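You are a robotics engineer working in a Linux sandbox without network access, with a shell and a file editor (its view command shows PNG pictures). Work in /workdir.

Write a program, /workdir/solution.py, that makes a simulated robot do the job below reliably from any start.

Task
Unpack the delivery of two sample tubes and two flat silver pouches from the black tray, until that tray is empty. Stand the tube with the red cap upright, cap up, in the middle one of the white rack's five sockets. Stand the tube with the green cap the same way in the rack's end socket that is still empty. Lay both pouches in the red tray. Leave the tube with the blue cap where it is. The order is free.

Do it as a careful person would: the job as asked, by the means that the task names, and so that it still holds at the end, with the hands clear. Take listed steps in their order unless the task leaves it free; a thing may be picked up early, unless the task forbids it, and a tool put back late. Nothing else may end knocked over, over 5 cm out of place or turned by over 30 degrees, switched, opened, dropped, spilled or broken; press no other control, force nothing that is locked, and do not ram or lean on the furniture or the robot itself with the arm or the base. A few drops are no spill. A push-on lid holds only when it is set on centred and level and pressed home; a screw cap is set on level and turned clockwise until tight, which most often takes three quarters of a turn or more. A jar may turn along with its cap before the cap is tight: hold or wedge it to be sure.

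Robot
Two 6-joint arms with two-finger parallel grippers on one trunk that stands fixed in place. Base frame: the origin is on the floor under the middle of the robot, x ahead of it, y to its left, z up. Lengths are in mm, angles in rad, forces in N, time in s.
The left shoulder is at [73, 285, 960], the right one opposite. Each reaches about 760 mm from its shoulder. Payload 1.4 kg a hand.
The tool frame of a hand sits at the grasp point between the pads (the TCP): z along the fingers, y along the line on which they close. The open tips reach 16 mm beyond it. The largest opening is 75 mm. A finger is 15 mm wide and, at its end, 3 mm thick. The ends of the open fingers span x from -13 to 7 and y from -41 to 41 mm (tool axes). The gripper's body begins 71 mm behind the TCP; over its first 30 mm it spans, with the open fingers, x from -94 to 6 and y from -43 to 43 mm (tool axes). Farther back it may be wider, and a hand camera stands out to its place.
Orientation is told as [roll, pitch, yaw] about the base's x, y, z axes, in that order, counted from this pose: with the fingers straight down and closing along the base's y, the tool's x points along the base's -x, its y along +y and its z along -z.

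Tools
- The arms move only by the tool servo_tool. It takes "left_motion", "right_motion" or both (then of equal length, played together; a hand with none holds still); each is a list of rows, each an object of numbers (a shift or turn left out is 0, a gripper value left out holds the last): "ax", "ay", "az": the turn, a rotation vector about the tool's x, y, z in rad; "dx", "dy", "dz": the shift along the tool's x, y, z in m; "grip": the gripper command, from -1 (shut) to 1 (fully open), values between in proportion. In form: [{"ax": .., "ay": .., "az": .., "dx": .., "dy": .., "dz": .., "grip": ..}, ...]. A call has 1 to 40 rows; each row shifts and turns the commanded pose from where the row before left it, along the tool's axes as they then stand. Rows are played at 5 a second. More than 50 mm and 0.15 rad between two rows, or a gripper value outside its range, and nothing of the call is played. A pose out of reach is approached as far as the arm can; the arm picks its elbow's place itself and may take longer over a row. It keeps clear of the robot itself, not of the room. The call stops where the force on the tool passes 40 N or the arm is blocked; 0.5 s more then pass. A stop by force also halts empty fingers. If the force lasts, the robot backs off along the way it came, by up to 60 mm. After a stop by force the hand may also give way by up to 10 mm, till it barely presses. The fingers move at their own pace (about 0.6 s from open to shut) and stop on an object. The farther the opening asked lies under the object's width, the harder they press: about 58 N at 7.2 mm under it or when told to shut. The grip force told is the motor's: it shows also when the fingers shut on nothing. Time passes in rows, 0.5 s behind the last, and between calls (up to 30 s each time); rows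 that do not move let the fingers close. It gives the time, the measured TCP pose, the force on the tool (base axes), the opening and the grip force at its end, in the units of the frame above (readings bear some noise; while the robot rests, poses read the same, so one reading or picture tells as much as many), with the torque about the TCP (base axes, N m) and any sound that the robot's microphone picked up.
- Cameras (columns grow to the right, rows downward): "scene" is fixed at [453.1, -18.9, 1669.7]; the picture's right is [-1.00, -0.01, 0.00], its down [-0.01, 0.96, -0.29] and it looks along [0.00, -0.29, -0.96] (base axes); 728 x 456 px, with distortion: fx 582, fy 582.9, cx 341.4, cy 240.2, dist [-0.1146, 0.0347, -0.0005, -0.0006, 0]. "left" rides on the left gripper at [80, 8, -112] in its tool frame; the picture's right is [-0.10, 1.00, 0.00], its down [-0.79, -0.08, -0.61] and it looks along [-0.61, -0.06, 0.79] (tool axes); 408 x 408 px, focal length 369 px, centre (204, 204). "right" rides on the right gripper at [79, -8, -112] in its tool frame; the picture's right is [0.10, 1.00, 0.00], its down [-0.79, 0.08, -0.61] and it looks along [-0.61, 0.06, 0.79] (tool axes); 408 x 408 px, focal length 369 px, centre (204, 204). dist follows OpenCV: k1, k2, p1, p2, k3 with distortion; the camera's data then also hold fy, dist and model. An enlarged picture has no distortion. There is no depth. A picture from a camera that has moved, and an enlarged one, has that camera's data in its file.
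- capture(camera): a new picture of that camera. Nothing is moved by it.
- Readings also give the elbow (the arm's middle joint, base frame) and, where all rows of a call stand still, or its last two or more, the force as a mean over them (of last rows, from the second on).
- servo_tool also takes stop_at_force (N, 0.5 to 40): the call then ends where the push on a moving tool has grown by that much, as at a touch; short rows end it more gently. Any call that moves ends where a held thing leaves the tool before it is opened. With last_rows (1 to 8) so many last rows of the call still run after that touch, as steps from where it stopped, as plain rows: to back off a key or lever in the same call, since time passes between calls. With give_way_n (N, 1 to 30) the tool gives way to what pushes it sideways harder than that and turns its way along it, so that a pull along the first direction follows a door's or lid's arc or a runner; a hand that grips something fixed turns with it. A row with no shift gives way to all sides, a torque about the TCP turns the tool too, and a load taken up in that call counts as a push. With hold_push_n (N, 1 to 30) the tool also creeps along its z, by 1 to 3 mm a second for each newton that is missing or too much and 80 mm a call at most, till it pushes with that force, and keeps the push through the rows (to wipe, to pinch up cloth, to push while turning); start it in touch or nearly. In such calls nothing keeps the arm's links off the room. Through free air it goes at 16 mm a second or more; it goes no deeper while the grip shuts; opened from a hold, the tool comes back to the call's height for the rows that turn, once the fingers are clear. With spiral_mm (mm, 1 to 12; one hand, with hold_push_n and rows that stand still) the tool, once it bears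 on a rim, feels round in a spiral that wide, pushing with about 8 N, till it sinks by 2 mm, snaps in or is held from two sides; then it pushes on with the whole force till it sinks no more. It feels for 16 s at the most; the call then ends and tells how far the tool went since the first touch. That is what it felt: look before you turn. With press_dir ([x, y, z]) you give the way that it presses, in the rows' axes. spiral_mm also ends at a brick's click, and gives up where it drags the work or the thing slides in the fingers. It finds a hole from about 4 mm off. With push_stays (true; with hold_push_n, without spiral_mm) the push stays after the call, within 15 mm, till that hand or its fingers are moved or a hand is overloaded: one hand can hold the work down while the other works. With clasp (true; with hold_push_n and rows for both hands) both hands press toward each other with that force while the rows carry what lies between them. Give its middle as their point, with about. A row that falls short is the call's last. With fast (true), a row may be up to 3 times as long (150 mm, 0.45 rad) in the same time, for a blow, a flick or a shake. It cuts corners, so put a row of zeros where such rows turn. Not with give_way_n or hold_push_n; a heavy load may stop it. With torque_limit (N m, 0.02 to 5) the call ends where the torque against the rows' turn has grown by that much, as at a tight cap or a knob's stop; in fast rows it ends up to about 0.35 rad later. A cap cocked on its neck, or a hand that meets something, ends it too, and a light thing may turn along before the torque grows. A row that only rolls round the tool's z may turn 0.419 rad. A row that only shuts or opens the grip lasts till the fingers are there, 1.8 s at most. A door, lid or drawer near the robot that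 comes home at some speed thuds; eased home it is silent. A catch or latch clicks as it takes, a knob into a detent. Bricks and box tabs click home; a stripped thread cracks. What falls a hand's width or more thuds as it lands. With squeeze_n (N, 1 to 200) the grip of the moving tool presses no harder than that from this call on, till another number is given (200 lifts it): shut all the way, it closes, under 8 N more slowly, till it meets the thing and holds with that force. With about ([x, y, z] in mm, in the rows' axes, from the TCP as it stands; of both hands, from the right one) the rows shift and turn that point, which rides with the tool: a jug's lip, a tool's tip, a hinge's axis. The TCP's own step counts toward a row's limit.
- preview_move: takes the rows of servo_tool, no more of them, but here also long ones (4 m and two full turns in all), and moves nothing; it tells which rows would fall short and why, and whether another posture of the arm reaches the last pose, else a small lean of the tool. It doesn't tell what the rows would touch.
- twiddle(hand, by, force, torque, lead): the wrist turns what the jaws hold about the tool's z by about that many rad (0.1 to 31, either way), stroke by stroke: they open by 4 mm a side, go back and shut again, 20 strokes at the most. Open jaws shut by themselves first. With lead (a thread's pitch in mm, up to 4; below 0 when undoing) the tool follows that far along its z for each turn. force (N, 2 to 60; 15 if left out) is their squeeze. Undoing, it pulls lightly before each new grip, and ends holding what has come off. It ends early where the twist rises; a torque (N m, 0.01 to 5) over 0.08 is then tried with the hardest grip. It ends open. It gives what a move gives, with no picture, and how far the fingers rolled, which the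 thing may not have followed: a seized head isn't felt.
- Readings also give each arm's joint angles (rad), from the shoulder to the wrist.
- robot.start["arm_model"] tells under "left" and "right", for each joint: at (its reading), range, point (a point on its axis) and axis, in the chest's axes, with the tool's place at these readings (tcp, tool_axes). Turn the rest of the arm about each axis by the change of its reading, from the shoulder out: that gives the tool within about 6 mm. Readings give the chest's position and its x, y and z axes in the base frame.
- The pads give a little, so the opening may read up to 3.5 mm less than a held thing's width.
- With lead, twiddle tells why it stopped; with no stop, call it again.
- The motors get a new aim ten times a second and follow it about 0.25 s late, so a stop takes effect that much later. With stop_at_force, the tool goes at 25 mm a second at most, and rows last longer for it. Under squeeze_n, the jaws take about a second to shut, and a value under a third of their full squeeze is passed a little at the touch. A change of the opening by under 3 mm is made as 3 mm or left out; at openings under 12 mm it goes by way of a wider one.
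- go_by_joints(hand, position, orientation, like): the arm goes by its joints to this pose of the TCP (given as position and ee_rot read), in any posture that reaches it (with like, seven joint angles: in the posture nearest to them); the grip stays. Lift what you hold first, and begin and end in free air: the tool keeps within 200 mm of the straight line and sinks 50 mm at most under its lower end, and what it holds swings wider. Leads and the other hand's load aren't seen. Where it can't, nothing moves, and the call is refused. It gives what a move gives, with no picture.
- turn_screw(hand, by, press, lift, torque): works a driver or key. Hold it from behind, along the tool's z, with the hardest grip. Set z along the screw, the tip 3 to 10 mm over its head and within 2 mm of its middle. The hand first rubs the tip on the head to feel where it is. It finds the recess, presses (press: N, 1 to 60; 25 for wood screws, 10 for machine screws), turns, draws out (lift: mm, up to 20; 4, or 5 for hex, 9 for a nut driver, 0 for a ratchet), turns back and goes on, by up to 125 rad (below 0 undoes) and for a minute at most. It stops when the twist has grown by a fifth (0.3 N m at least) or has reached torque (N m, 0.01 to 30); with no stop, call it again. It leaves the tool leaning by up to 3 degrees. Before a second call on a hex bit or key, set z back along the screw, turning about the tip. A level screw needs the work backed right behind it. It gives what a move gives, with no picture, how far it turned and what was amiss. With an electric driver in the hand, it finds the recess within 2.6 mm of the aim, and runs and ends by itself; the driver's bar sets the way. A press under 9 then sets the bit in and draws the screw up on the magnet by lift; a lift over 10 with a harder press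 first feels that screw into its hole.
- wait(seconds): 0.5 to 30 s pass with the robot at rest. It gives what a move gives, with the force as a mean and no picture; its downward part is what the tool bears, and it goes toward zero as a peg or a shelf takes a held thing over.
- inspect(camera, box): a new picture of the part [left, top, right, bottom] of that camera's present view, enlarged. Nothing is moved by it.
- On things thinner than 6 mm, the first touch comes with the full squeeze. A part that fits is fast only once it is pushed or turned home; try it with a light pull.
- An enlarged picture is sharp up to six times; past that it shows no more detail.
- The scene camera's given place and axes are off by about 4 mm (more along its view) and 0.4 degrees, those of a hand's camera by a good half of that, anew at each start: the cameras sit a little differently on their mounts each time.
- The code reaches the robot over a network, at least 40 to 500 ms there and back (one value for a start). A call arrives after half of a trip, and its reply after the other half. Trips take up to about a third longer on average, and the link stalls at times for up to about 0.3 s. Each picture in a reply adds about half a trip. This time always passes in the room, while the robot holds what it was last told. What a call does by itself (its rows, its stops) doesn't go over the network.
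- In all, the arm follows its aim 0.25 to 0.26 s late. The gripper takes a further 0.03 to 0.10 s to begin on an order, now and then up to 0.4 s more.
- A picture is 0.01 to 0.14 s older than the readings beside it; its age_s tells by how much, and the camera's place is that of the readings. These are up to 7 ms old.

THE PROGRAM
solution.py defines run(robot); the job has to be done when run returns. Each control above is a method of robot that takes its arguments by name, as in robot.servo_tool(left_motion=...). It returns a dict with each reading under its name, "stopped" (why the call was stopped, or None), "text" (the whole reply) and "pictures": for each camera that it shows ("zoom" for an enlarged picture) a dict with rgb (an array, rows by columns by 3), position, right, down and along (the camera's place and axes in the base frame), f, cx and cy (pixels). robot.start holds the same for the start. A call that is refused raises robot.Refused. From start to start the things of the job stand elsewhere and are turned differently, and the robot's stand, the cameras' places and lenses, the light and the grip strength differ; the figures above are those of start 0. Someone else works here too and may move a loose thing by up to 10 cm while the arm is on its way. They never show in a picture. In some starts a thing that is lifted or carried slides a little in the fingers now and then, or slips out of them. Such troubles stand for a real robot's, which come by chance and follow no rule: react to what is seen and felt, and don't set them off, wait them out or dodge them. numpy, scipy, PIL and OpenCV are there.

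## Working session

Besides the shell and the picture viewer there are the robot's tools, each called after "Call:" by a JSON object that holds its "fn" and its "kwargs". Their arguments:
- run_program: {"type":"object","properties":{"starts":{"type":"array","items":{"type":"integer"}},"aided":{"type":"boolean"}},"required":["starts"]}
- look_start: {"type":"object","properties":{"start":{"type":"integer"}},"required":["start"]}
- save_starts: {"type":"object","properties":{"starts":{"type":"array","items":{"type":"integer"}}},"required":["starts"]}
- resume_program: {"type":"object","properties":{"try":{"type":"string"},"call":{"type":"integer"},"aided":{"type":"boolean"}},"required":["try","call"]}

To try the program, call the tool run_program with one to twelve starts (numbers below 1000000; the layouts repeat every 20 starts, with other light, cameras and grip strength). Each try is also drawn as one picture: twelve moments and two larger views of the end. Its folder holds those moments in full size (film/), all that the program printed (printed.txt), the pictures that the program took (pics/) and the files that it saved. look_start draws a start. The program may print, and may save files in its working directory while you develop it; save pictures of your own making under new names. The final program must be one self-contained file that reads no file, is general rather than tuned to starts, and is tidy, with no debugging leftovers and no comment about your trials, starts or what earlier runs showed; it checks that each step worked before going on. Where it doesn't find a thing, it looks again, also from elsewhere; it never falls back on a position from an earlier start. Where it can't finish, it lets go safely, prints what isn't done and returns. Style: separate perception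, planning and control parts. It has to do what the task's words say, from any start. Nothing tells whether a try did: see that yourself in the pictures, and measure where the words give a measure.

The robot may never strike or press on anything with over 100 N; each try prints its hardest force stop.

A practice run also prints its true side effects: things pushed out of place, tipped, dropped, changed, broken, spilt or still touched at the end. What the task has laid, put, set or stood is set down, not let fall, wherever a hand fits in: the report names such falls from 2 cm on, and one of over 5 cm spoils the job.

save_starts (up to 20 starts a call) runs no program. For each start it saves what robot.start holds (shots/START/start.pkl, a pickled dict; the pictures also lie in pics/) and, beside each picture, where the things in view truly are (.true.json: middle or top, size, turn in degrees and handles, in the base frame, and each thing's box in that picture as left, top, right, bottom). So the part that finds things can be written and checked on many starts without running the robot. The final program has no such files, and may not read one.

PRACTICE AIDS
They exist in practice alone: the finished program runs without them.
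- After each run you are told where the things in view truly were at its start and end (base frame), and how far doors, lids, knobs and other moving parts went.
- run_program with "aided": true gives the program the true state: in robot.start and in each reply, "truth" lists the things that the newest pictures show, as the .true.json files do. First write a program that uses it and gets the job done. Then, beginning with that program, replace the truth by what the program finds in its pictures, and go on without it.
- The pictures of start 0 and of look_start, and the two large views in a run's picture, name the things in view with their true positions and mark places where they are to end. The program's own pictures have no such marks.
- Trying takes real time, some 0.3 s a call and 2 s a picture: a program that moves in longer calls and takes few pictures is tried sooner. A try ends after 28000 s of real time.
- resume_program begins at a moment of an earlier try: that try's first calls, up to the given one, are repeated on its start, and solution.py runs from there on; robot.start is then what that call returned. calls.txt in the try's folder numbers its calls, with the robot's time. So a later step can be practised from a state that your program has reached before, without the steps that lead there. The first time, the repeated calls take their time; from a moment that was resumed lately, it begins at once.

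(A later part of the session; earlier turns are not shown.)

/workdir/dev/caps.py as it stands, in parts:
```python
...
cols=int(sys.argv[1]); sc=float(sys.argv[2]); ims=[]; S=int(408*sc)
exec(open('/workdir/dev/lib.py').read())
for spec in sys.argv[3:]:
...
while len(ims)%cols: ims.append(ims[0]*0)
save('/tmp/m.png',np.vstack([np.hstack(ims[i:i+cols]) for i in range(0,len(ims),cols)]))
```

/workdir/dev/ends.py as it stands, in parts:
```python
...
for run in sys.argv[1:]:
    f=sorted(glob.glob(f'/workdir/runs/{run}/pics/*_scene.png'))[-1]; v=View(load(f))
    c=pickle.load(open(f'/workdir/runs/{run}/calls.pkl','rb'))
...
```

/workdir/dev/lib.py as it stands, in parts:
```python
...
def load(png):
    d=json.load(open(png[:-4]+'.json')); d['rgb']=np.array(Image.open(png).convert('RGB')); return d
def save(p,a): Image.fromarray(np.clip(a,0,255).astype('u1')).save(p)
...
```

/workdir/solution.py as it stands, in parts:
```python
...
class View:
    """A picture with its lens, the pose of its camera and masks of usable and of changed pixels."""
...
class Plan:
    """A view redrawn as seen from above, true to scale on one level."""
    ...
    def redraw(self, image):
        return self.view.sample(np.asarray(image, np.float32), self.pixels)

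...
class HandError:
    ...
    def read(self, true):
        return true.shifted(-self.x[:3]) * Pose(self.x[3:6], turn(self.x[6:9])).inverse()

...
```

Call:
{"fn": "run_program", "kwargs": {"starts": [35,37,44,46,48,50,51,52,53,54,56,58]}}

```text
start 35: the program ran to its end; ended at 209 s after 99 calls; force stops 0; side effects: none; picture: runs/026_start35/film.png
truly, at the start (base frame, mm): suspension tube middle [550.0, -360.0, 786.0], turned 0.0 degrees; tube rack third socket top [490.0, -250.0, 745.0], turned 0.0 degrees; suspension tube middle [430.0, -360.0, 786.0], turned 0.0 degrees; tube rack fifth socket top [570.0, -250.0, 745.0], turned 0.0 degrees; sample pouch middle [425.0, -500.0, 750.0]; tested tray middle [470.0, -100.0, 755.0], turned 89.0 degrees; sample pouch middle [555.0, -500.0, 750.0]; suspension tube middle [410.0, -250.0, 787.0], turned 0.0 degrees; particle sizer power switch middle [435.0, 110.0, 820.0], turned to 7.0 degrees (shut -7.0, open 7.0); tube rack middle [490.0, -250.0, 760.0], turned 0.0 degrees; accessory tray middle [490.0, -450.0, 754.0], turned 0.0 degrees; waste hose middle [355.0, 116.0, 641.0]; supply hose middle [332.0, 225.0, 609.0]; particle sizer bath lid middle [471.0, 238.0, 1197.0], turned to -0.0 degrees (shut 0.0, open 95.0)
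truly, at the end (base frame, mm): suspension tube middle [491.0, -250.0, 787.0], turned 14.0 degrees; suspension tube middle [572.0, -249.0, 787.0], turned 15.0 degrees; sample pouch middle [439.0, -97.0, 766.0]; tested tray middle [470.0, -100.0, 755.0], turned 89.0 degrees; sample pouch middle [508.0, -99.0, 769.0]; particle sizer power switch middle [435.0, 110.0, 820.0], turned to 7.0 degrees (shut -7.0, open 7.0); suspension tube middle [410.0, -250.0, 787.0], turned 0.0 degrees; accessory tray middle [490.0, -450.0, 754.0], turned 0.0 degrees; particle sizer bath lid middle [471.0, 238.0, 1197.0], turned to -0.0 degrees (shut 0.0, open 95.0); waste hose middle [355.0, 116.0, 641.0]; tube rack middle [490.0, -250.0, 760.0], turned 0.0 degrees; supply hose middle [332.0, 225.0, 609.0]
truly, parts that move: particle sizer power switch turns from -7 (shut) to 7 (open) degrees: 7 at the start, 7 to 7 on the way, 7 at the end; particle sizer bath lid turns from 0 (shut) to 95 (open) degrees: -0 at the start, -0 to -0 on the way, -0 at the end
All is unpacked.

start 37: the program ran to its end; ended at 201 s after 97 calls; force stops 0; side effects: none; picture: runs/026_start37/film.png
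truly, at the start (base frame, mm): suspension tube middle [550.0, -360.0, 786.0], turned 0.0 degrees; tube rack third socket top [490.0, -250.0, 745.0], turned 0.0 degrees; suspension tube middle [430.0, -360.0, 786.0], turned 0.0 degrees; tube rack fifth socket top [570.0, -250.0, 745.0], turned 0.0 degrees; sample pouch middle [425.0, -500.0, 750.0]; tested tray middle [455.0, -127.0, 755.0], turned 180.0 degrees; sample pouch middle [555.0, -500.0, 750.0]; particle sizer power switch middle [435.0, 110.0, 820.0], turned to 7.0 degrees (shut -7.0, open 7.0); suspension tube middle [410.0, -250.0, 787.0], turned 0.0 degrees; waste hose middle [355.0, 116.0, 641.0]; accessory tray middle [490.0, -450.0, 754.0], turned 0.0 degrees; tube rack middle [490.0, -250.0, 760.0], turned 0.0 degrees; supply hose middle [332.0, 225.0, 609.0]; particle sizer bath lid middle [471.0, 238.0, 1197.0], turned to -0.0 degrees (shut 0.0, open 95.0)
truly, at the end (base frame, mm): suspension tube middle [490.0, -250.0, 787.0], turned 14.0 degrees; suspension tube middle [571.0, -248.0, 787.0], turned 16.0 degrees; sample pouch middle [451.0, -166.0, 764.0]; tested tray middle [455.0, -127.0, 755.0], turned 180.0 degrees; sample pouch middle [468.0, -122.0, 768.0]; particle sizer power switch middle [435.0, 110.0, 820.0], turned to 7.0 degrees (shut -7.0, open 7.0); suspension tube middle [410.0, -250.0, 787.0], turned 0.0 degrees; accessory tray middle [490.0, -450.0, 754.0], turned 0.0 degrees; particle sizer bath lid middle [471.0, 238.0, 1197.0], turned to -0.0 degrees (shut 0.0, open 95.0); waste hose middle [355.0, 116.0, 641.0]; tube rack middle [490.0, -250.0, 760.0], turned 0.0 degrees
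truly, parts that move: particle sizer power switch turns from -7 (shut) to 7 (open) degrees: 7 at the start, 7 to 7 on the way, 7 at the end; particle sizer bath lid turns from 0 (shut) to 95 (open) degrees: -0 at the start, -0 to -0 on the way, -0 at the end; hot plate heat dial turns from 0 (shut) to 180 (open) degrees: 0 at the start, 0 to 0 on the way, 0 at the end
All is unpacked.

start 44: the program ran to its end; ended at 199 s after 98 calls; force stops 0; side effects: none; picture: runs/026_start44/film.png
truly, at the start (base frame, mm): suspension tube middle [600.0, -410.0, 786.0], turned 0.0 degrees; tube rack third socket top [540.0, -300.0, 745.0], turned 0.0 degrees; suspension tube middle [480.0, -410.0, 786.0], turned 0.0 degrees; tube rack fifth socket top [620.0, -300.0, 745.0], turned 0.0 degrees; sample pouch middle [475.0, -550.0, 750.0]; tested tray middle [558.0, -160.0, 755.0], turned -85.0 degrees; sample pouch middle [605.0, -550.0, 750.0]; suspension tube middle [460.0, -300.0, 787.0], turned 0.0 degrees; particle sizer power switch middle [485.0, 60.0, 820.0], turned to 7.0 degrees (shut -7.0, open 7.0); tube rack middle [540.0, -300.0, 760.0], turned 0.0 degrees; waste hose middle [405.0, 66.0, 641.0]; accessory tray middle [540.0, -500.0, 754.0], turned 0.0 degrees; supply hose middle [382.0, 175.0, 609.0]
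truly, at the end (base frame, mm): suspension tube middle [541.0, -299.0, 787.0], turned 11.0 degrees; tube rack third socket top [540.0, -300.0, 745.0], turned 0.0 degrees; suspension tube middle [623.0, -298.0, 787.0], turned 15.0 degrees; tube rack fifth socket top [620.0, -300.0, 745.0], turned 0.0 degrees; sample pouch middle [527.0, -170.0, 760.0]; tested tray middle [558.0, -160.0, 755.0], turned -85.0 degrees; sample pouch middle [574.0, -162.0, 770.0]; suspension tube middle [460.0, -300.0, 787.0], turned 0.0 degrees; particle sizer power switch middle [485.0, 60.0, 820.0], turned to 7.0 degrees (shut -7.0, open 7.0); accessory tray middle [540.0, -500.0, 754.0], turned 0.0 degrees; waste hose middle [405.0, 66.0, 641.0]; tube rack middle [540.0, -300.0, 760.0], turned 0.0 degrees
truly, parts that move: particle sizer power switch turns from -7 (shut) to 7 (open) degrees: 7 at the start, 7 to 7 on the way, 7 at the end
All is unpacked.

start 46: the program ran to its end; ended at 216 s after 103 calls; force stops 0; side effects: none; picture: runs/026_start46/film.png
truly, at the start (base frame, mm): suspension tube middle [550.0, -460.0, 786.0], turned 0.0 degrees; tube rack third socket top [490.0, -350.0, 745.0], turned 0.0 degrees; suspension tube middle [430.0, -460.0, 786.0], turned 0.0 degrees; tube rack fifth socket top [570.0, -350.0, 745.0], turned 0.0 degrees; sample pouch middle [425.0, -600.0, 750.0]; tested tray middle [461.0, -185.0, 755.0], turned -178.0 degrees; sample pouch middle [555.0, -600.0, 750.0]; particle sizer cell door middle [369.0, 372.0, 962.0], turned to 0.0 degrees (shut 0.0, open 100.0); particle sizer bath lid middle [471.0, 138.0, 1197.0], turned to -0.0 degrees (shut 0.0, open 95.0); particle sizer feed key middle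 [352.0, 219.0, 925.0], slid to -0.0 (shut 0.0, open 3.0); particle sizer blank key middle [352.0, 178.0, 925.0], slid to -0.0 (shut 0.0, open 3.0); particle sizer sonic key middle [352.0, 137.0, 925.0], slid to -0.0 (shut 0.0, open 3.0); particle sizer run key middle [352.0, 96.0, 925.0], slid to -0.0 (shut 0.0, open 3.0); particle sizer drain key middle [352.0, 55.0, 925.0], slid to -0.0 (shut 0.0, open 3.0); accessory tray middle [490.0, -550.0, 754.0], turned 0.0 degrees; suspension tube middle [410.0, -350.0, 787.0], turned 0.0 degrees
truly, at the end (base frame, mm): suspension tube middle [490.0, -348.0, 787.0], turned 11.0 degrees; suspension tube middle [572.0, -349.0, 787.0], turned 18.0 degrees; tube rack fifth socket top [570.0, -350.0, 745.0], turned 0.0 degrees; sample pouch middle [437.0, -160.0, 758.0]; tested tray middle [461.0, -185.0, 755.0], turned -178.0 degrees; sample pouch middle [465.0, -203.0, 756.0]; particle sizer cell door middle [369.0, 372.0, 962.0], turned to 0.0 degrees (shut 0.0, open 100.0); particle sizer bath lid middle [471.0, 138.0, 1197.0], turned to -0.0 degrees (shut 0.0, open 95.0); particle sizer feed key middle [352.0, 219.0, 925.0], slid to -0.0 (shut 0.0, open 3.0); particle sizer blank key middle [352.0, 178.0, 925.0], slid to -0.0 (shut 0.0, open 3.0); particle sizer sonic key middle [352.0, 137.0, 925.0], slid to -0.0 (shut 0.0, open 3.0); particle sizer run key middle [352.0, 96.0, 925.0], slid to -0.0 (shut 0.0, open 3.0); suspension tube middle [410.0, -350.0, 787.0], turned 0.0 degrees; particle sizer drain key middle [352.0, 55.0, 925.0], slid to -0.0 (shut 0.0, open 3.0); accessory tray middle [490.0, -550.0, 754.0], turned 0.0 degrees; tube rack middle [490.0, -350.0, 760.0], turned 0.0 degrees
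truly, parts that move: particle sizer cell door turns from 0 (shut) to 100 (open) degrees: 0 at the start, 0 to 0 on the way, 0 at the end; particle sizer bath lid turns from 0 (shut) to 95 (open) degrees: -0 at the start, -0 to -0 on the way, -0 at the end; particle sizer feed key slides from 0 (shut) to 3 (open) mm: -0 at the start, -0 to -0 on the way, -0 at the end; particle sizer blank key slides from 0 (shut) to 3 (open) mm: -0 at the start, -0 to -0 on the way, -0 at the end; particle sizer sonic key slides from 0 (shut) to 3 (open) mm: -0 at the start, -0 to -0 on the way, -0 at the end; particle sizer run key slides from 0 (shut) to 3 (open) mm: -0 at the start, -0 to -0 on the way, -0 at the end; particle sizer drain key slides from 0 (shut) to 3 (open) mm: -0 at the start, -0 to -0 on the way, -0 at the end; particle sizer power switch turns from -7 (shut) to 7 (open) degrees: 7 at the start, 7 to 7 on the way, 7 at the end
All is unpacked.

start 48: the program ran to its end; ended at 224 s after 98 calls; force stops 0; side effects: none; picture: runs/026_start48/film.png
truly, at the start (base frame, mm): suspension tube middle [550.0, -410.0, 786.0], turned 0.0 degrees; tube rack third socket top [490.0, -300.0, 745.0], turned 0.0 degrees; suspension tube middle [430.0, -410.0, 786.0], turned 0.0 degrees; tube rack fifth socket top [570.0, -300.0, 745.0], turned 0.0 degrees; sample pouch middle [425.0, -550.0, 750.0]; tested tray middle [483.0, -139.0, 755.0], turned -171.0 degrees; sample pouch middle [555.0, -550.0, 750.0]; suspension tube middle [410.0, -300.0, 787.0], turned 0.0 degrees; particle sizer power switch middle [435.0, 60.0, 820.0], turned to 7.0 degrees (shut -7.0, open 7.0); tube rack middle [490.0, -300.0, 760.0], turned 0.0 degrees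; waste hose middle [355.0, 66.0, 641.0]; accessory tray middle [490.0, -500.0, 754.0], turned 0.0 degrees; supply hose middle [332.0, 175.0, 609.0]
truly, at the end (base frame, mm): suspension tube middle [490.0, -299.0, 787.0], turned 14.0 degrees; suspension tube middle [573.0, -297.0, 787.0], turned 14.0 degrees; sample pouch middle [492.0, -179.0, 761.0]; tested tray middle [483.0, -139.0, 755.0], turned -171.0 degrees; sample pouch middle [487.0, -133.0, 770.0]; particle sizer power switch middle [435.0, 60.0, 820.0], turned to 7.0 degrees (shut -7.0, open 7.0); suspension tube middle [410.0, -300.0, 787.0], turned 0.0 degrees; accessory tray middle [490.0, -500.0, 754.0], turned 0.0 degrees; tube rack middle [490.0, -300.0, 760.0], turned 0.0 degrees; waste hose middle [355.0, 66.0, 641.0]; supply hose middle [332.0, 175.0, 609.0]
truly, parts that move: particle sizer power switch turns from -7 (shut) to 7 (open) degrees: 7 at the start, 7 to 7 on the way, 7 at the end
All is unpacked.

start 50: the program ran to its end; ended at 269 s after 120 calls; force stops 0; side effects: none; picture: runs/026_start50/film.png
truly, at the start (base frame, mm): suspension tube middle [550.0, -460.0, 786.0], turned 0.0 degrees; tube rack third socket top [490.0, -350.0, 745.0], turned 0.0 degrees; suspension tube middle [430.0, -460.0, 786.0], turned 0.0 degrees; tube rack fifth socket top [570.0, -350.0, 745.0], turned 0.0 degrees; sample pouch middle [425.0, -600.0, 750.0]; tested tray middle [539.0, -194.0, 755.0], turned -8.0 degrees; sample pouch middle [555.0, -600.0, 750.0]; particle sizer cell door middle [369.0, 372.0, 962.0], turned to 0.0 degrees (shut 0.0, open 100.0); particle sizer bath lid middle [471.0, 138.0, 1197.0], turned to -0.0 degrees (shut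 0.0, open 95.0); accessory tray middle [490.0, -550.0, 754.0], turned 0.0 degrees; suspension tube middle [410.0, -350.0, 787.0], turned 0.0 degrees
truly, at the end (base frame, mm): suspension tube middle [491.0, -349.0, 787.0], turned 12.0 degrees; tube rack third socket top [490.0, -350.0, 745.0], turned 0.0 degrees; suspension tube middle [572.0, -349.0, 787.0], turned 17.0 degrees; tube rack fifth socket top [570.0, -350.0, 745.0], turned 0.0 degrees; sample pouch middle [534.0, -229.0, 762.0]; tested tray middle [539.0, -194.0, 755.0], turned -9.0 degrees; sample pouch middle [548.0, -185.0, 767.0]; particle sizer cell door middle [369.0, 372.0, 962.0], turned to 0.0 degrees (shut 0.0, open 100.0); particle sizer bath lid middle [471.0, 138.0, 1197.0], turned to -0.0 degrees (shut 0.0, open 95.0); suspension tube middle [410.0, -350.0, 787.0], turned 0.0 degrees; accessory tray middle [491.0, -550.0, 754.0], turned 0.0 degrees; tube rack middle [490.0, -350.0, 760.0], turned 0.0 degrees
truly, parts that move: particle sizer cell door turns from 0 (shut) to 100 (open) degrees: 0 at the start, 0 to 0 on the way, 0 at the end; particle sizer bath lid turns from 0 (shut) to 95 (open) degrees: -0 at the start, -0 to -0 on the way, -0 at the end
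Looking again: the fingers have no hold of the pouch
Setback: the fingers have no hold of the pouch
All is unpacked.

start 51: the program ran to its end; ended at 203 s after 100 calls; force stops 0; side effects: none; picture: runs/026_start51/film.png
truly, at the start (base frame, mm): suspension tube middle [550.0, -460.0, 786.0], turned 0.0 degrees; tube rack third socket top [490.0, -350.0, 745.0], turned 0.0 degrees; suspension tube middle [430.0, -460.0, 786.0], turned 0.0 degrees; tube rack fifth socket top [570.0, -350.0, 745.0], turned 0.0 degrees; sample pouch middle [425.0, -600.0, 750.0]; tested tray middle [427.0, -207.0, 755.0], turned -93.0 degrees; sample pouch middle [555.0, -600.0, 750.0]; particle sizer cell door middle [369.0, 372.0, 962.0], turned to -0.0 degrees (shut 0.0, open 100.0); particle sizer bath lid middle [471.0, 138.0, 1197.0], turned to -0.0 degrees (shut 0.0, open 95.0); accessory tray middle [490.0, -550.0, 754.0], turned 0.0 degrees; suspension tube middle [410.0, -350.0, 787.0], turned 0.0 degrees; particle sizer power switch middle [435.0, 10.0, 820.0], turned to 7.0 degrees (shut -7.0, open 7.0); tube rack middle [490.0, -350.0, 760.0], turned 0.0 degrees
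truly, at the end (base frame, mm): suspension tube middle [490.0, -350.0, 787.0], turned 11.0 degrees; tube rack third socket top [490.0, -350.0, 745.0], turned 0.0 degrees; suspension tube middle [572.0, -350.0, 787.0], turned 18.0 degrees; tube rack fifth socket top [570.0, -350.0, 745.0], turned 0.0 degrees; sample pouch middle [397.0, -210.0, 767.0]; tested tray middle [427.0, -207.0, 755.0], turned -93.0 degrees; sample pouch middle [445.0, -209.0, 768.0]; particle sizer cell door middle [369.0, 372.0, 962.0], turned to -0.0 degrees (shut 0.0, open 100.0); suspension tube middle [410.0, -350.0, 787.0], turned 0.0 degrees; particle sizer bath lid middle [471.0, 138.0, 1197.0], turned to -0.0 degrees (shut 0.0, open 95.0); accessory tray middle [490.0, -550.0, 754.0], turned 0.0 degrees; tube rack middle [490.0, -350.0, 760.0], turned 0.0 degrees; particle sizer power switch middle [435.0, 10.0, 820.0], turned to 7.0 degrees (shut -7.0, open 7.0)
truly, parts that move: particle sizer cell door turns from 0 (shut) to 100 (open) degrees: -0 at the start, -0 to -0 on the way, -0 at the end; particle sizer bath lid turns from 0 (shut) to 95 (open) degrees: -0 at the start, -0 to -0 on the way, -0 at the end; particle sizer power switch turns from -7 (shut) to 7 (open) degrees: 7 at the start, 7 to 7 on the way, 7 at the end; hot plate heat dial turns from 0 (shut) to 180 (open) degrees: 0 at the start, 0 to 0 on the way, 0 at the end; hot plate power switch turns from -7 (shut) to 7 (open) degrees: -7 at the start, -7 to -7 on the way, -7 at the end
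All is unpacked.

start 52: the program ran to its end; ended at 196 s after 97 calls; force stops 0; side effects: none; picture: runs/026_start52/film.png
truly, at the start (base frame, mm): suspension tube middle [600.0, -410.0, 786.0], turned 0.0 degrees; tube rack third socket top [540.0, -300.0, 745.0], turned 0.0 degrees; suspension tube middle [480.0, -410.0, 786.0], turned 0.0 degrees; tube rack fifth socket top [620.0, -300.0, 745.0], turned 0.0 degrees; sample pouch middle [475.0, -550.0, 750.0]; tested tray middle [554.0, -135.0, 755.0], turned 176.0 degrees; sample pouch middle [605.0, -550.0, 750.0]; suspension tube middle [460.0, -300.0, 787.0], turned 0.0 degrees; particle sizer power switch middle [485.0, 60.0, 820.0], turned to 7.0 degrees (shut -7.0, open 7.0); accessory tray middle [540.0, -500.0, 754.0], turned 0.0 degrees; tube rack middle [540.0, -300.0, 760.0], turned 0.0 degrees; waste hose middle [405.0, 66.0, 641.0]; supply hose middle [382.0, 175.0, 609.0]; particle sizer bath lid middle [521.0, 188.0, 1197.0], turned to -0.0 degrees (shut 0.0, open 95.0)
truly, at the end (base frame, mm): suspension tube middle [541.0, -299.0, 787.0], turned 12.0 degrees; tube rack third socket top [540.0, -300.0, 745.0], turned 0.0 degrees; suspension tube middle [622.0, -298.0, 787.0], turned 15.0 degrees; tube rack fifth socket top [620.0, -300.0, 745.0], turned 0.0 degrees; sample pouch middle [554.0, -167.0, 766.0]; tested tray middle [554.0, -135.0, 755.0], turned 176.0 degrees; sample pouch middle [564.0, -124.0, 774.0]; particle sizer power switch middle [485.0, 60.0, 820.0], turned to 7.0 degrees (shut -7.0, open 7.0); suspension tube middle [460.0, -300.0, 787.0], turned 0.0 degrees; particle sizer bath lid middle [521.0, 188.0, 1197.0], turned to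 -0.0 degrees (shut 0.0, open 95.0); accessory tray middle [540.0, -500.0, 754.0], turned 0.0 degrees; waste hose middle [405.0, 66.0, 641.0]; tube rack middle [540.0, -300.0, 760.0], turned 0.0 degrees
truly, parts that move: particle sizer power switch turns from -7 (shut) to 7 (open) degrees: 7 at the start, 7 to 7 on the way, 7 at the end; particle sizer bath lid turns from 0 (shut) to 95 (open) degrees: -0 at the start, -0 to -0 on the way, -0 at the end; hot plate heat dial turns from 0 (shut) to 180 (open) degrees: 0 at the start, 0 to 0 on the way, 0 at the end; hot plate power switch turns from -7 (shut) to 7 (open) degrees: -7 at the start, -7 to -7 on the way, -7 at the end
All is unpacked.

start 53: the program ran to its end; ended at 206 s after 98 calls; force stops 0; side effects: none; picture: runs/026_start53/film.png
truly, at the start (base frame, mm): suspension tube middle [600.0, -410.0, 786.0], turned 0.0 degrees; tube rack third socket top [540.0, -300.0, 745.0], turned 0.0 degrees; suspension tube middle [480.0, -410.0, 786.0], turned 0.0 degrees; tube rack fifth socket top [620.0, -300.0, 745.0], turned 0.0 degrees; sample pouch middle [475.0, -550.0, 750.0]; tested tray middle [485.0, -147.0, 755.0], turned 13.0 degrees; sample pouch middle [605.0, -550.0, 750.0]; particle sizer power switch middle [485.0, 60.0, 820.0], turned to 7.0 degrees (shut -7.0, open 7.0); suspension tube middle [460.0, -300.0, 787.0], turned 0.0 degrees; waste hose middle [405.0, 66.0, 641.0]; particle sizer bath lid middle [521.0, 188.0, 1197.0], turned to -0.0 degrees (shut 0.0, open 95.0); tube rack middle [540.0, -300.0, 760.0], turned 0.0 degrees; supply hose middle [382.0, 175.0, 609.0]; accessory tray middle [540.0, -500.0, 754.0], turned 0.0 degrees
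truly, at the end (base frame, mm): suspension tube middle [542.0, -299.0, 787.0], turned 12.0 degrees; tube rack third socket top [540.0, -300.0, 745.0], turned 0.0 degrees; suspension tube middle [623.0, -299.0, 787.0], turned 16.0 degrees; tube rack fifth socket top [620.0, -300.0, 745.0], turned 0.0 degrees; sample pouch middle [487.0, -180.0, 763.0]; tested tray middle [485.0, -147.0, 755.0], turned 13.0 degrees; sample pouch middle [496.0, -131.0, 766.0]; suspension tube middle [460.0, -300.0, 787.0], turned 0.0 degrees; particle sizer power switch middle [485.0, 60.0, 820.0], turned to 7.0 degrees (shut -7.0, open 7.0); particle sizer bath lid middle [521.0, 188.0, 1197.0], turned to -0.0 degrees (shut 0.0, open 95.0); accessory tray middle [542.0, -502.0, 754.0], turned 0.0 degrees; waste hose middle [405.0, 66.0, 641.0]; tube rack middle [540.0, -300.0, 760.0], turned 0.0 degrees
truly, parts that move: particle sizer power switch turns from -7 (shut) to 7 (open) degrees: 7 at the start, 7 to 7 on the way, 7 at the end; particle sizer bath lid turns from 0 (shut) to 95 (open) degrees: -0 at the start, -0 to -0 on the way, -0 at the end
All is unpacked.

start 54: the program ran to its end; ended at 188 s after 96 calls; force stops 0; side effects: none; picture: runs/026_start54/film.png
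truly, at the start (base frame, mm): suspension tube middle [550.0, -460.0, 786.0], turned 0.0 degrees; tube rack third socket top [490.0, -350.0, 745.0], turned 0.0 degrees; suspension tube middle [430.0, -460.0, 786.0], turned 0.0 degrees; tube rack fifth socket top [570.0, -350.0, 745.0], turned 0.0 degrees; sample pouch middle [425.0, -600.0, 750.0]; tested tray middle [429.0, -204.0, 755.0], turned 174.0 degrees; sample pouch middle [555.0, -600.0, 750.0]; suspension tube middle [410.0, -350.0, 787.0], turned 0.0 degrees; particle sizer cell door middle [369.0, 372.0, 962.0], turned to 0.0 degrees (shut 0.0, open 100.0); particle sizer bath lid middle [471.0, 138.0, 1197.0], turned to -0.0 degrees (shut 0.0, open 95.0); tube rack middle [490.0, -350.0, 760.0], turned 0.0 degrees; accessory tray middle [490.0, -550.0, 754.0], turned 0.0 degrees; lens cloth middle [538.0, 570.0, 1171.0], its own corners [[501.0, 458.0, 1169.0], [503.0, 460.0, 1171.0], [464.0, 656.0, 1172.0], [462.0, 655.0, 1171.0]], 52% lying open
truly, at the end (base frame, mm): suspension tube middle [489.0, -348.0, 787.0], turned 10.0 degrees; tube rack third socket top [490.0, -350.0, 745.0], turned 0.0 degrees; suspension tube middle [571.0, -348.0, 787.0], turned 17.0 degrees; tube rack fifth socket top [570.0, -350.0, 745.0], turned 0.0 degrees; sample pouch middle [426.0, -243.0, 761.0]; tested tray middle [429.0, -204.0, 755.0], turned 174.0 degrees; sample pouch middle [437.0, -189.0, 770.0]; particle sizer cell door middle [369.0, 372.0, 962.0], turned to 0.0 degrees (shut 0.0, open 100.0); particle sizer bath lid middle [471.0, 138.0, 1197.0], turned to -0.0 degrees (shut 0.0, open 95.0); suspension tube middle [410.0, -350.0, 787.0], turned 0.0 degrees; lens cloth middle [538.0, 570.0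, 1171.0], its own corners [[501.0, 458.0, 1169.0], [503.0, 460.0, 1171.0], [464.0, 656.0, 1172.0], [462.0, 655.0, 1171.0]], 52% lying open; accessory tray middle [490.0, -550.0, 754.0], turned 0.0 degrees; tube rack middle [490.0, -350.0, 760.0], turned 0.0 degrees
truly, parts that move: particle sizer cell door turns from 0 (shut) to 100 (open) degrees: 0 at the start, 0 to 0 on the way, 0 at the end; particle sizer bath lid turns from 0 (shut) to 95 (open) degrees: -0 at the start, -0 to -0 on the way, -0 at the end; particle sizer power switch turns from -7 (shut) to 7 (open) degrees: 7 at the start, 7 to 7 on the way, 7 at the end
All is unpacked.

start 56: the program ran to its end; ended at 203 s after 97 calls; force stops 0; side effects: none; picture: runs/026_start56/film.png
truly, at the start (base frame, mm): suspension tube middle [550.0, -410.0, 786.0], turned 0.0 degrees; tube rack third socket top [490.0, -300.0, 745.0], turned 0.0 degrees; suspension tube middle [430.0, -410.0, 786.0], turned 0.0 degrees; tube rack fifth socket top [570.0, -300.0, 745.0], turned 0.0 degrees; sample pouch middle [425.0, -550.0, 750.0]; tested tray middle [503.0, -141.0, 755.0], turned 177.0 degrees; sample pouch middle [555.0, -550.0, 750.0]; particle sizer power switch middle [435.0, 60.0, 820.0], turned to 7.0 degrees (shut -7.0, open 7.0); suspension tube middle [410.0, -300.0, 787.0], turned 0.0 degrees; waste hose middle [355.0, 66.0, 641.0]; tube rack middle [490.0, -300.0, 760.0], turned 0.0 degrees; accessory tray middle [490.0, -500.0, 754.0], turned 0.0 degrees; supply hose middle [332.0, 175.0, 609.0]; particle sizer bath lid middle [471.0, 188.0, 1197.0], turned to -0.0 degrees (shut 0.0, open 95.0)
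truly, at the end (base frame, mm): suspension tube middle [491.0, -300.0, 787.0], turned 14.0 degrees; tube rack third socket top [490.0, -300.0, 745.0], turned 0.0 degrees; suspension tube middle [571.0, -298.0, 787.0], turned 15.0 degrees; tube rack fifth socket top [570.0, -300.0, 745.0], turned 0.0 degrees; sample pouch middle [504.0, -171.0, 758.0]; tested tray middle [503.0, -141.0, 755.0], turned 177.0 degrees; sample pouch middle [509.0, -121.0, 767.0]; particle sizer power switch middle [435.0, 60.0, 820.0], turned to 7.0 degrees (shut -7.0, open 7.0); suspension tube middle [410.0, -300.0, 787.0], turned 0.0 degrees; accessory tray middle [490.0, -500.0, 754.0], turned 0.0 degrees; particle sizer bath lid middle [471.0, 188.0, 1197.0], turned to -0.0 degrees (shut 0.0, open 95.0); tube rack middle [490.0, -300.0, 760.0], turned 0.0 degrees; waste hose middle [355.0, 66.0, 641.0]; supply hose middle [332.0, 175.0, 609.0]
truly, parts that move: particle sizer power switch turns from -7 (shut) to 7 (open) degrees: 7 at the start, 7 to 7 on the way, 7 at the end; particle sizer bath lid turns from 0 (shut) to 95 (open) degrees: -0 at the start, -0 to -0 on the way, -0 at the end; hot plate heat dial turns from 0 (shut) to 180 (open) degrees: 0 at the start, 0 to 0 on the way, 0 at the end
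All is unpacked.

start 58: the program ran to its end; ended at 223 s after 97 calls; force stops 0; side effects: none; picture: runs/026_start58/film.png
truly, at the start (base frame, mm): suspension tube middle [550.0, -410.0, 786.0], turned 0.0 degrees; tube rack third socket top [490.0, -300.0, 745.0], turned 0.0 degrees; suspension tube middle [430.0, -410.0, 786.0], turned 0.0 degrees; tube rack fifth socket top [570.0, -300.0, 745.0], turned 0.0 degrees; sample pouch middle [425.0, -550.0, 750.0]; tested tray middle [530.0, -164.0, 755.0], turned 6.0 degrees; sample pouch middle [555.0, -550.0, 750.0]; particle sizer power switch middle [435.0, 60.0, 820.0], turned to 7.0 degrees (shut -7.0, open 7.0); suspension tube middle [410.0, -300.0, 787.0], turned 0.0 degrees; waste hose middle [355.0, 66.0, 641.0]; tube rack middle [490.0, -300.0, 760.0], turned 0.0 degrees; accessory tray middle [490.0, -500.0, 754.0], turned 0.0 degrees; supply hose middle [332.0, 175.0, 609.0]; particle sizer bath lid middle [471.0, 188.0, 1197.0], turned to -0.0 degrees (shut 0.0, open 95.0)
truly, at the end (base frame, mm): suspension tube middle [490.0, -299.0, 787.0], turned 13.0 degrees; suspension tube middle [570.0, -300.0, 787.0], turned 16.0 degrees; sample pouch middle [538.0, -194.0, 763.0]; tested tray middle [530.0, -164.0, 755.0], turned 6.0 degrees; sample pouch middle [533.0, -149.0, 768.0]; particle sizer power switch middle [435.0, 60.0, 820.0], turned to 7.0 degrees (shut -7.0, open 7.0); suspension tube middle [410.0, -300.0, 787.0], turned 0.0 degrees; particle sizer bath lid middle [471.0, 188.0, 1197.0], turned to -0.0 degrees (shut 0.0, open 95.0); accessory tray middle [490.0, -500.0, 754.0], turned 0.0 degrees; waste hose middle [355.0, 66.0, 641.0]; tube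 rack middle [490.0, -300.0, 760.0], turned 0.0 degrees; supply hose middle [332.0, 175.0, 609.0]
truly, parts that move: particle sizer power switch turns from -7 (shut) to 7 (open) degrees: 7 at the start, 7 to 7 on the way, 7 at the end; particle sizer bath lid turns from 0 (shut) to 95 (open) degrees: -0 at the start, -0 to -0 on the way, -0 at the end
All is unpacked.
```

```bash
cd /workdir && cat > /tmp/e26.py <<'P'
import sys,glob
exec(open('/workdir/dev/lib.py').read())
B={35:(490,-450),37:(490,-450),44:(540,-500),46:(490,-550),48:(490,-500),50:(490,-550),51:(490,-550),52:(540,-500),53:(540,-500),54:(490,-550),56:(490,-500),58:(490,-500)}
ims=[]
for st,b in B.items():
    run=f'026_start{st}'
    f=sorted(glob.glob(f'/workdir/runs/{run}/pics/*_scene.png'))[-1]; v=View(load(f))
    pl=Plan(v,765,((b[0]-190,b[1]-170),(b[0]+170,b[1]+500)),1.4)
    im=pl.redraw(np.asarray(load(f)['rgb'],np.float32))[::-1].copy().clip(0,255).astype('u1'); cv2.putText(im,str(st),(3,14),0,.5,(255,255,0)); ims.append(im[:478,:257])
save('/tmp/m.png',np.vstack([np.hstack(ims[:6]),np.hstack(ims[6:])]))
P
python3 /tmp/e26.py; md5sum solution.py
```

```text
5ed118548abb5680c7dbc236010df1dc  solution.py
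```

View /tmp/m.png

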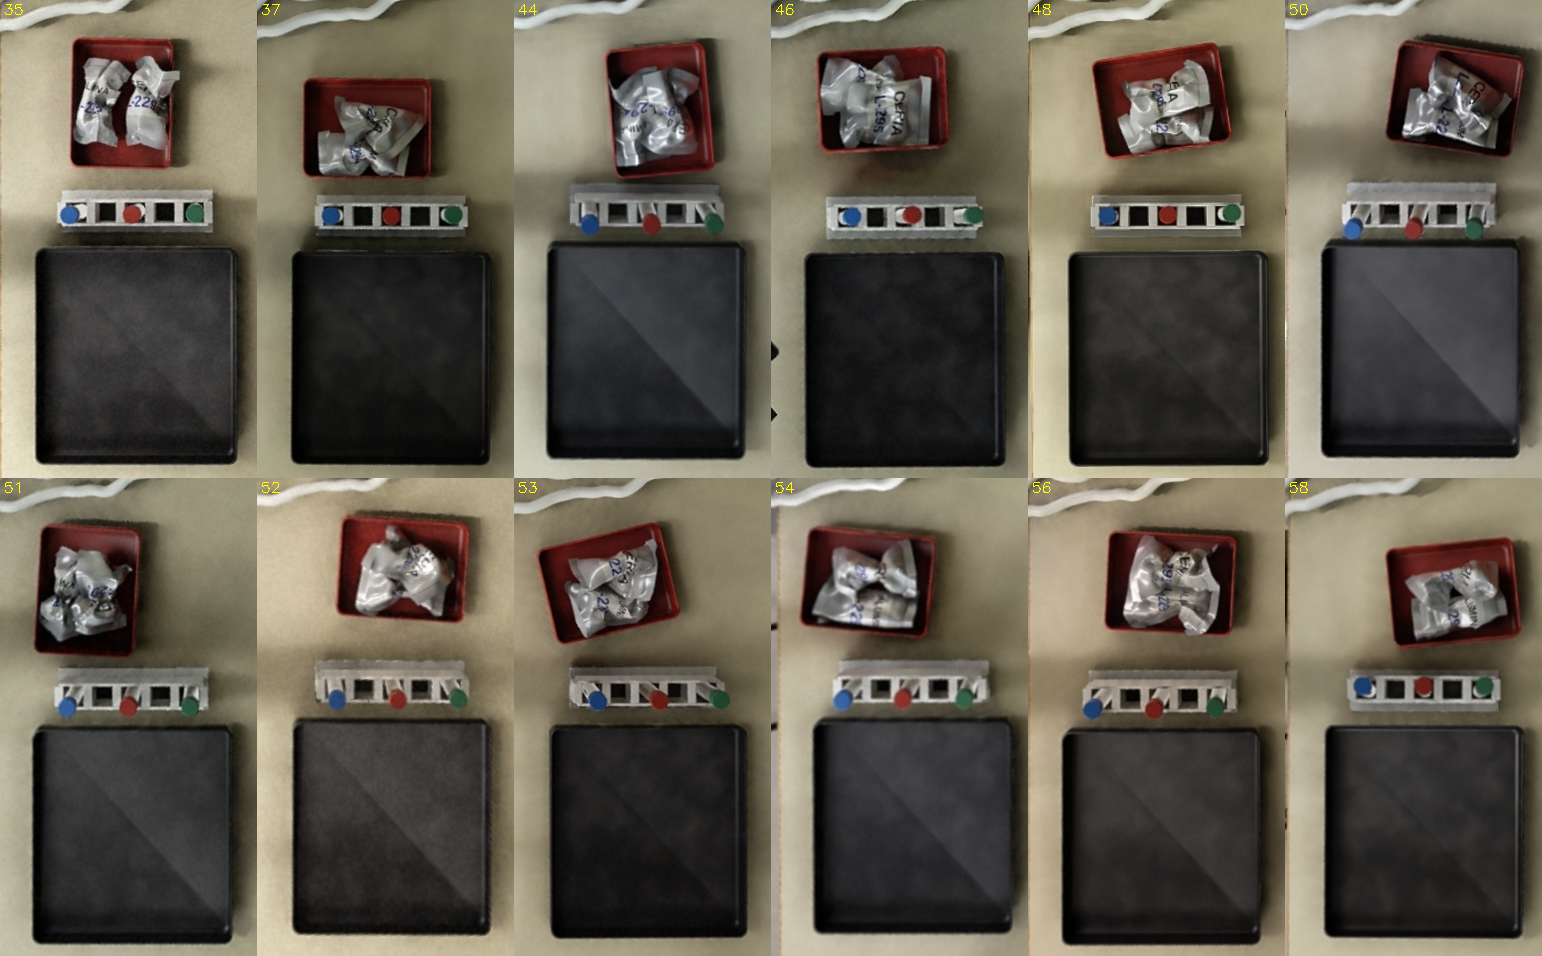

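```bash
cd /workdir && for r in 50 46 51; do echo $r; ls runs/026_start$r/pics/*.png | xargs -n1 basename | sed 's/.png//' | tr '\n' ' '; echo; done; python3 - <<'P'
import glob,cv2,numpy as np
rows=[]
for r in (50,46):
    fs=[f for f in sorted(glob.glob(f'/workdir/runs/026_start{r}/pics/*_scene.png')) if int(f.split('/')[-1][:3])>40]
    ims=[]
    for f in fs[:6]:
        im=cv2.imread(f); h,w=im.shape[:2]; im=im[:, w//2-170:w//2+170]; im=cv2.resize(im,(260,350)); cv2.putText(im,f'{r} '+f.split('/')[-1][:3],(3,16),0,.55,(0,255,255),2); ims.append(im)
    while len(ims)<6: ims.append(np.zeros((350,260,3),'u1'))
    rows.append(np.hstack(ims))
cv2.imwrite('/tmp/m.png',np.vstack(rows))
P
```

```text
50
000_left 000_right 000_scene 002_scene 005_right 007_right 010_right 013_right 017_right 020_right 027_right 030_scene 033_right 035_right 039_right 042_right 045_right 052_right 055_scene 057_right 074_scene 087_scene 089_right 107_scene 119_scene 121_right 138_scene 149_scene 
46
000_left 000_right 000_scene 002_scene 005_right 007_right 010_right 013_right 017_right 020_right 025_right 027_right 035_right 037_scene 040_right 042_right 046_right 049_right 052_right 059_right 062_scene 064_right 084_scene 096_scene 098_right 117_scene 129_scene 
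51
000_left 000_right 000_scene 002_scene 005_right 007_right 010_right 013_right 017_right 019_right 027_right 030_scene 033_right 035_right 039_right 042_right 045_right 052_right 054_scene 056_right 078_scene 091_scene 093_right 113_scene 125_scene 
```

View /tmp/m.png

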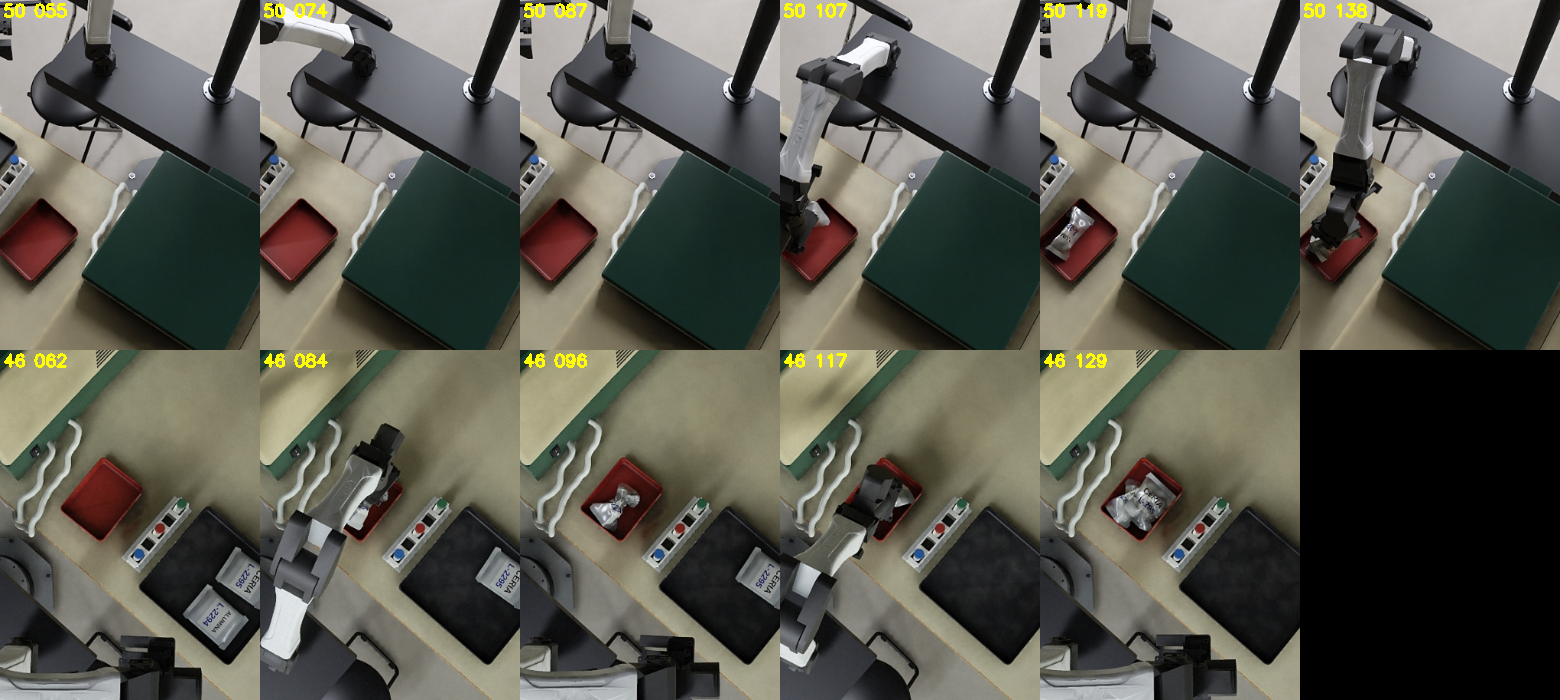

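```bash
cd /workdir && python3 - <<'P'
import cv2,numpy as np
ims=[]
for n in ('055','074','087'):
    im=cv2.imread(f'/workdir/runs/026_start50/pics/{n}_scene.png')[:, :400].copy(); cv2.putText(im,'50 '+n,(3,16),0,.55,(0,255,255),2); ims.append(im)
top=np.hstack(ims)
ims=[]
for n in ('017','020','025','027'):
    im=cv2.resize(cv2.imread(f'/workdir/runs/026_start46/pics/{n}_right.png'),(300,300)); cv2.putText(im,'46 '+n,(3,16),0,.55,(0,255,255),2); ims.append(im)
cv2.imwrite('/tmp/m.png',np.vstack([top,np.hstack(ims)]))
P
```

```text
(no output)
```

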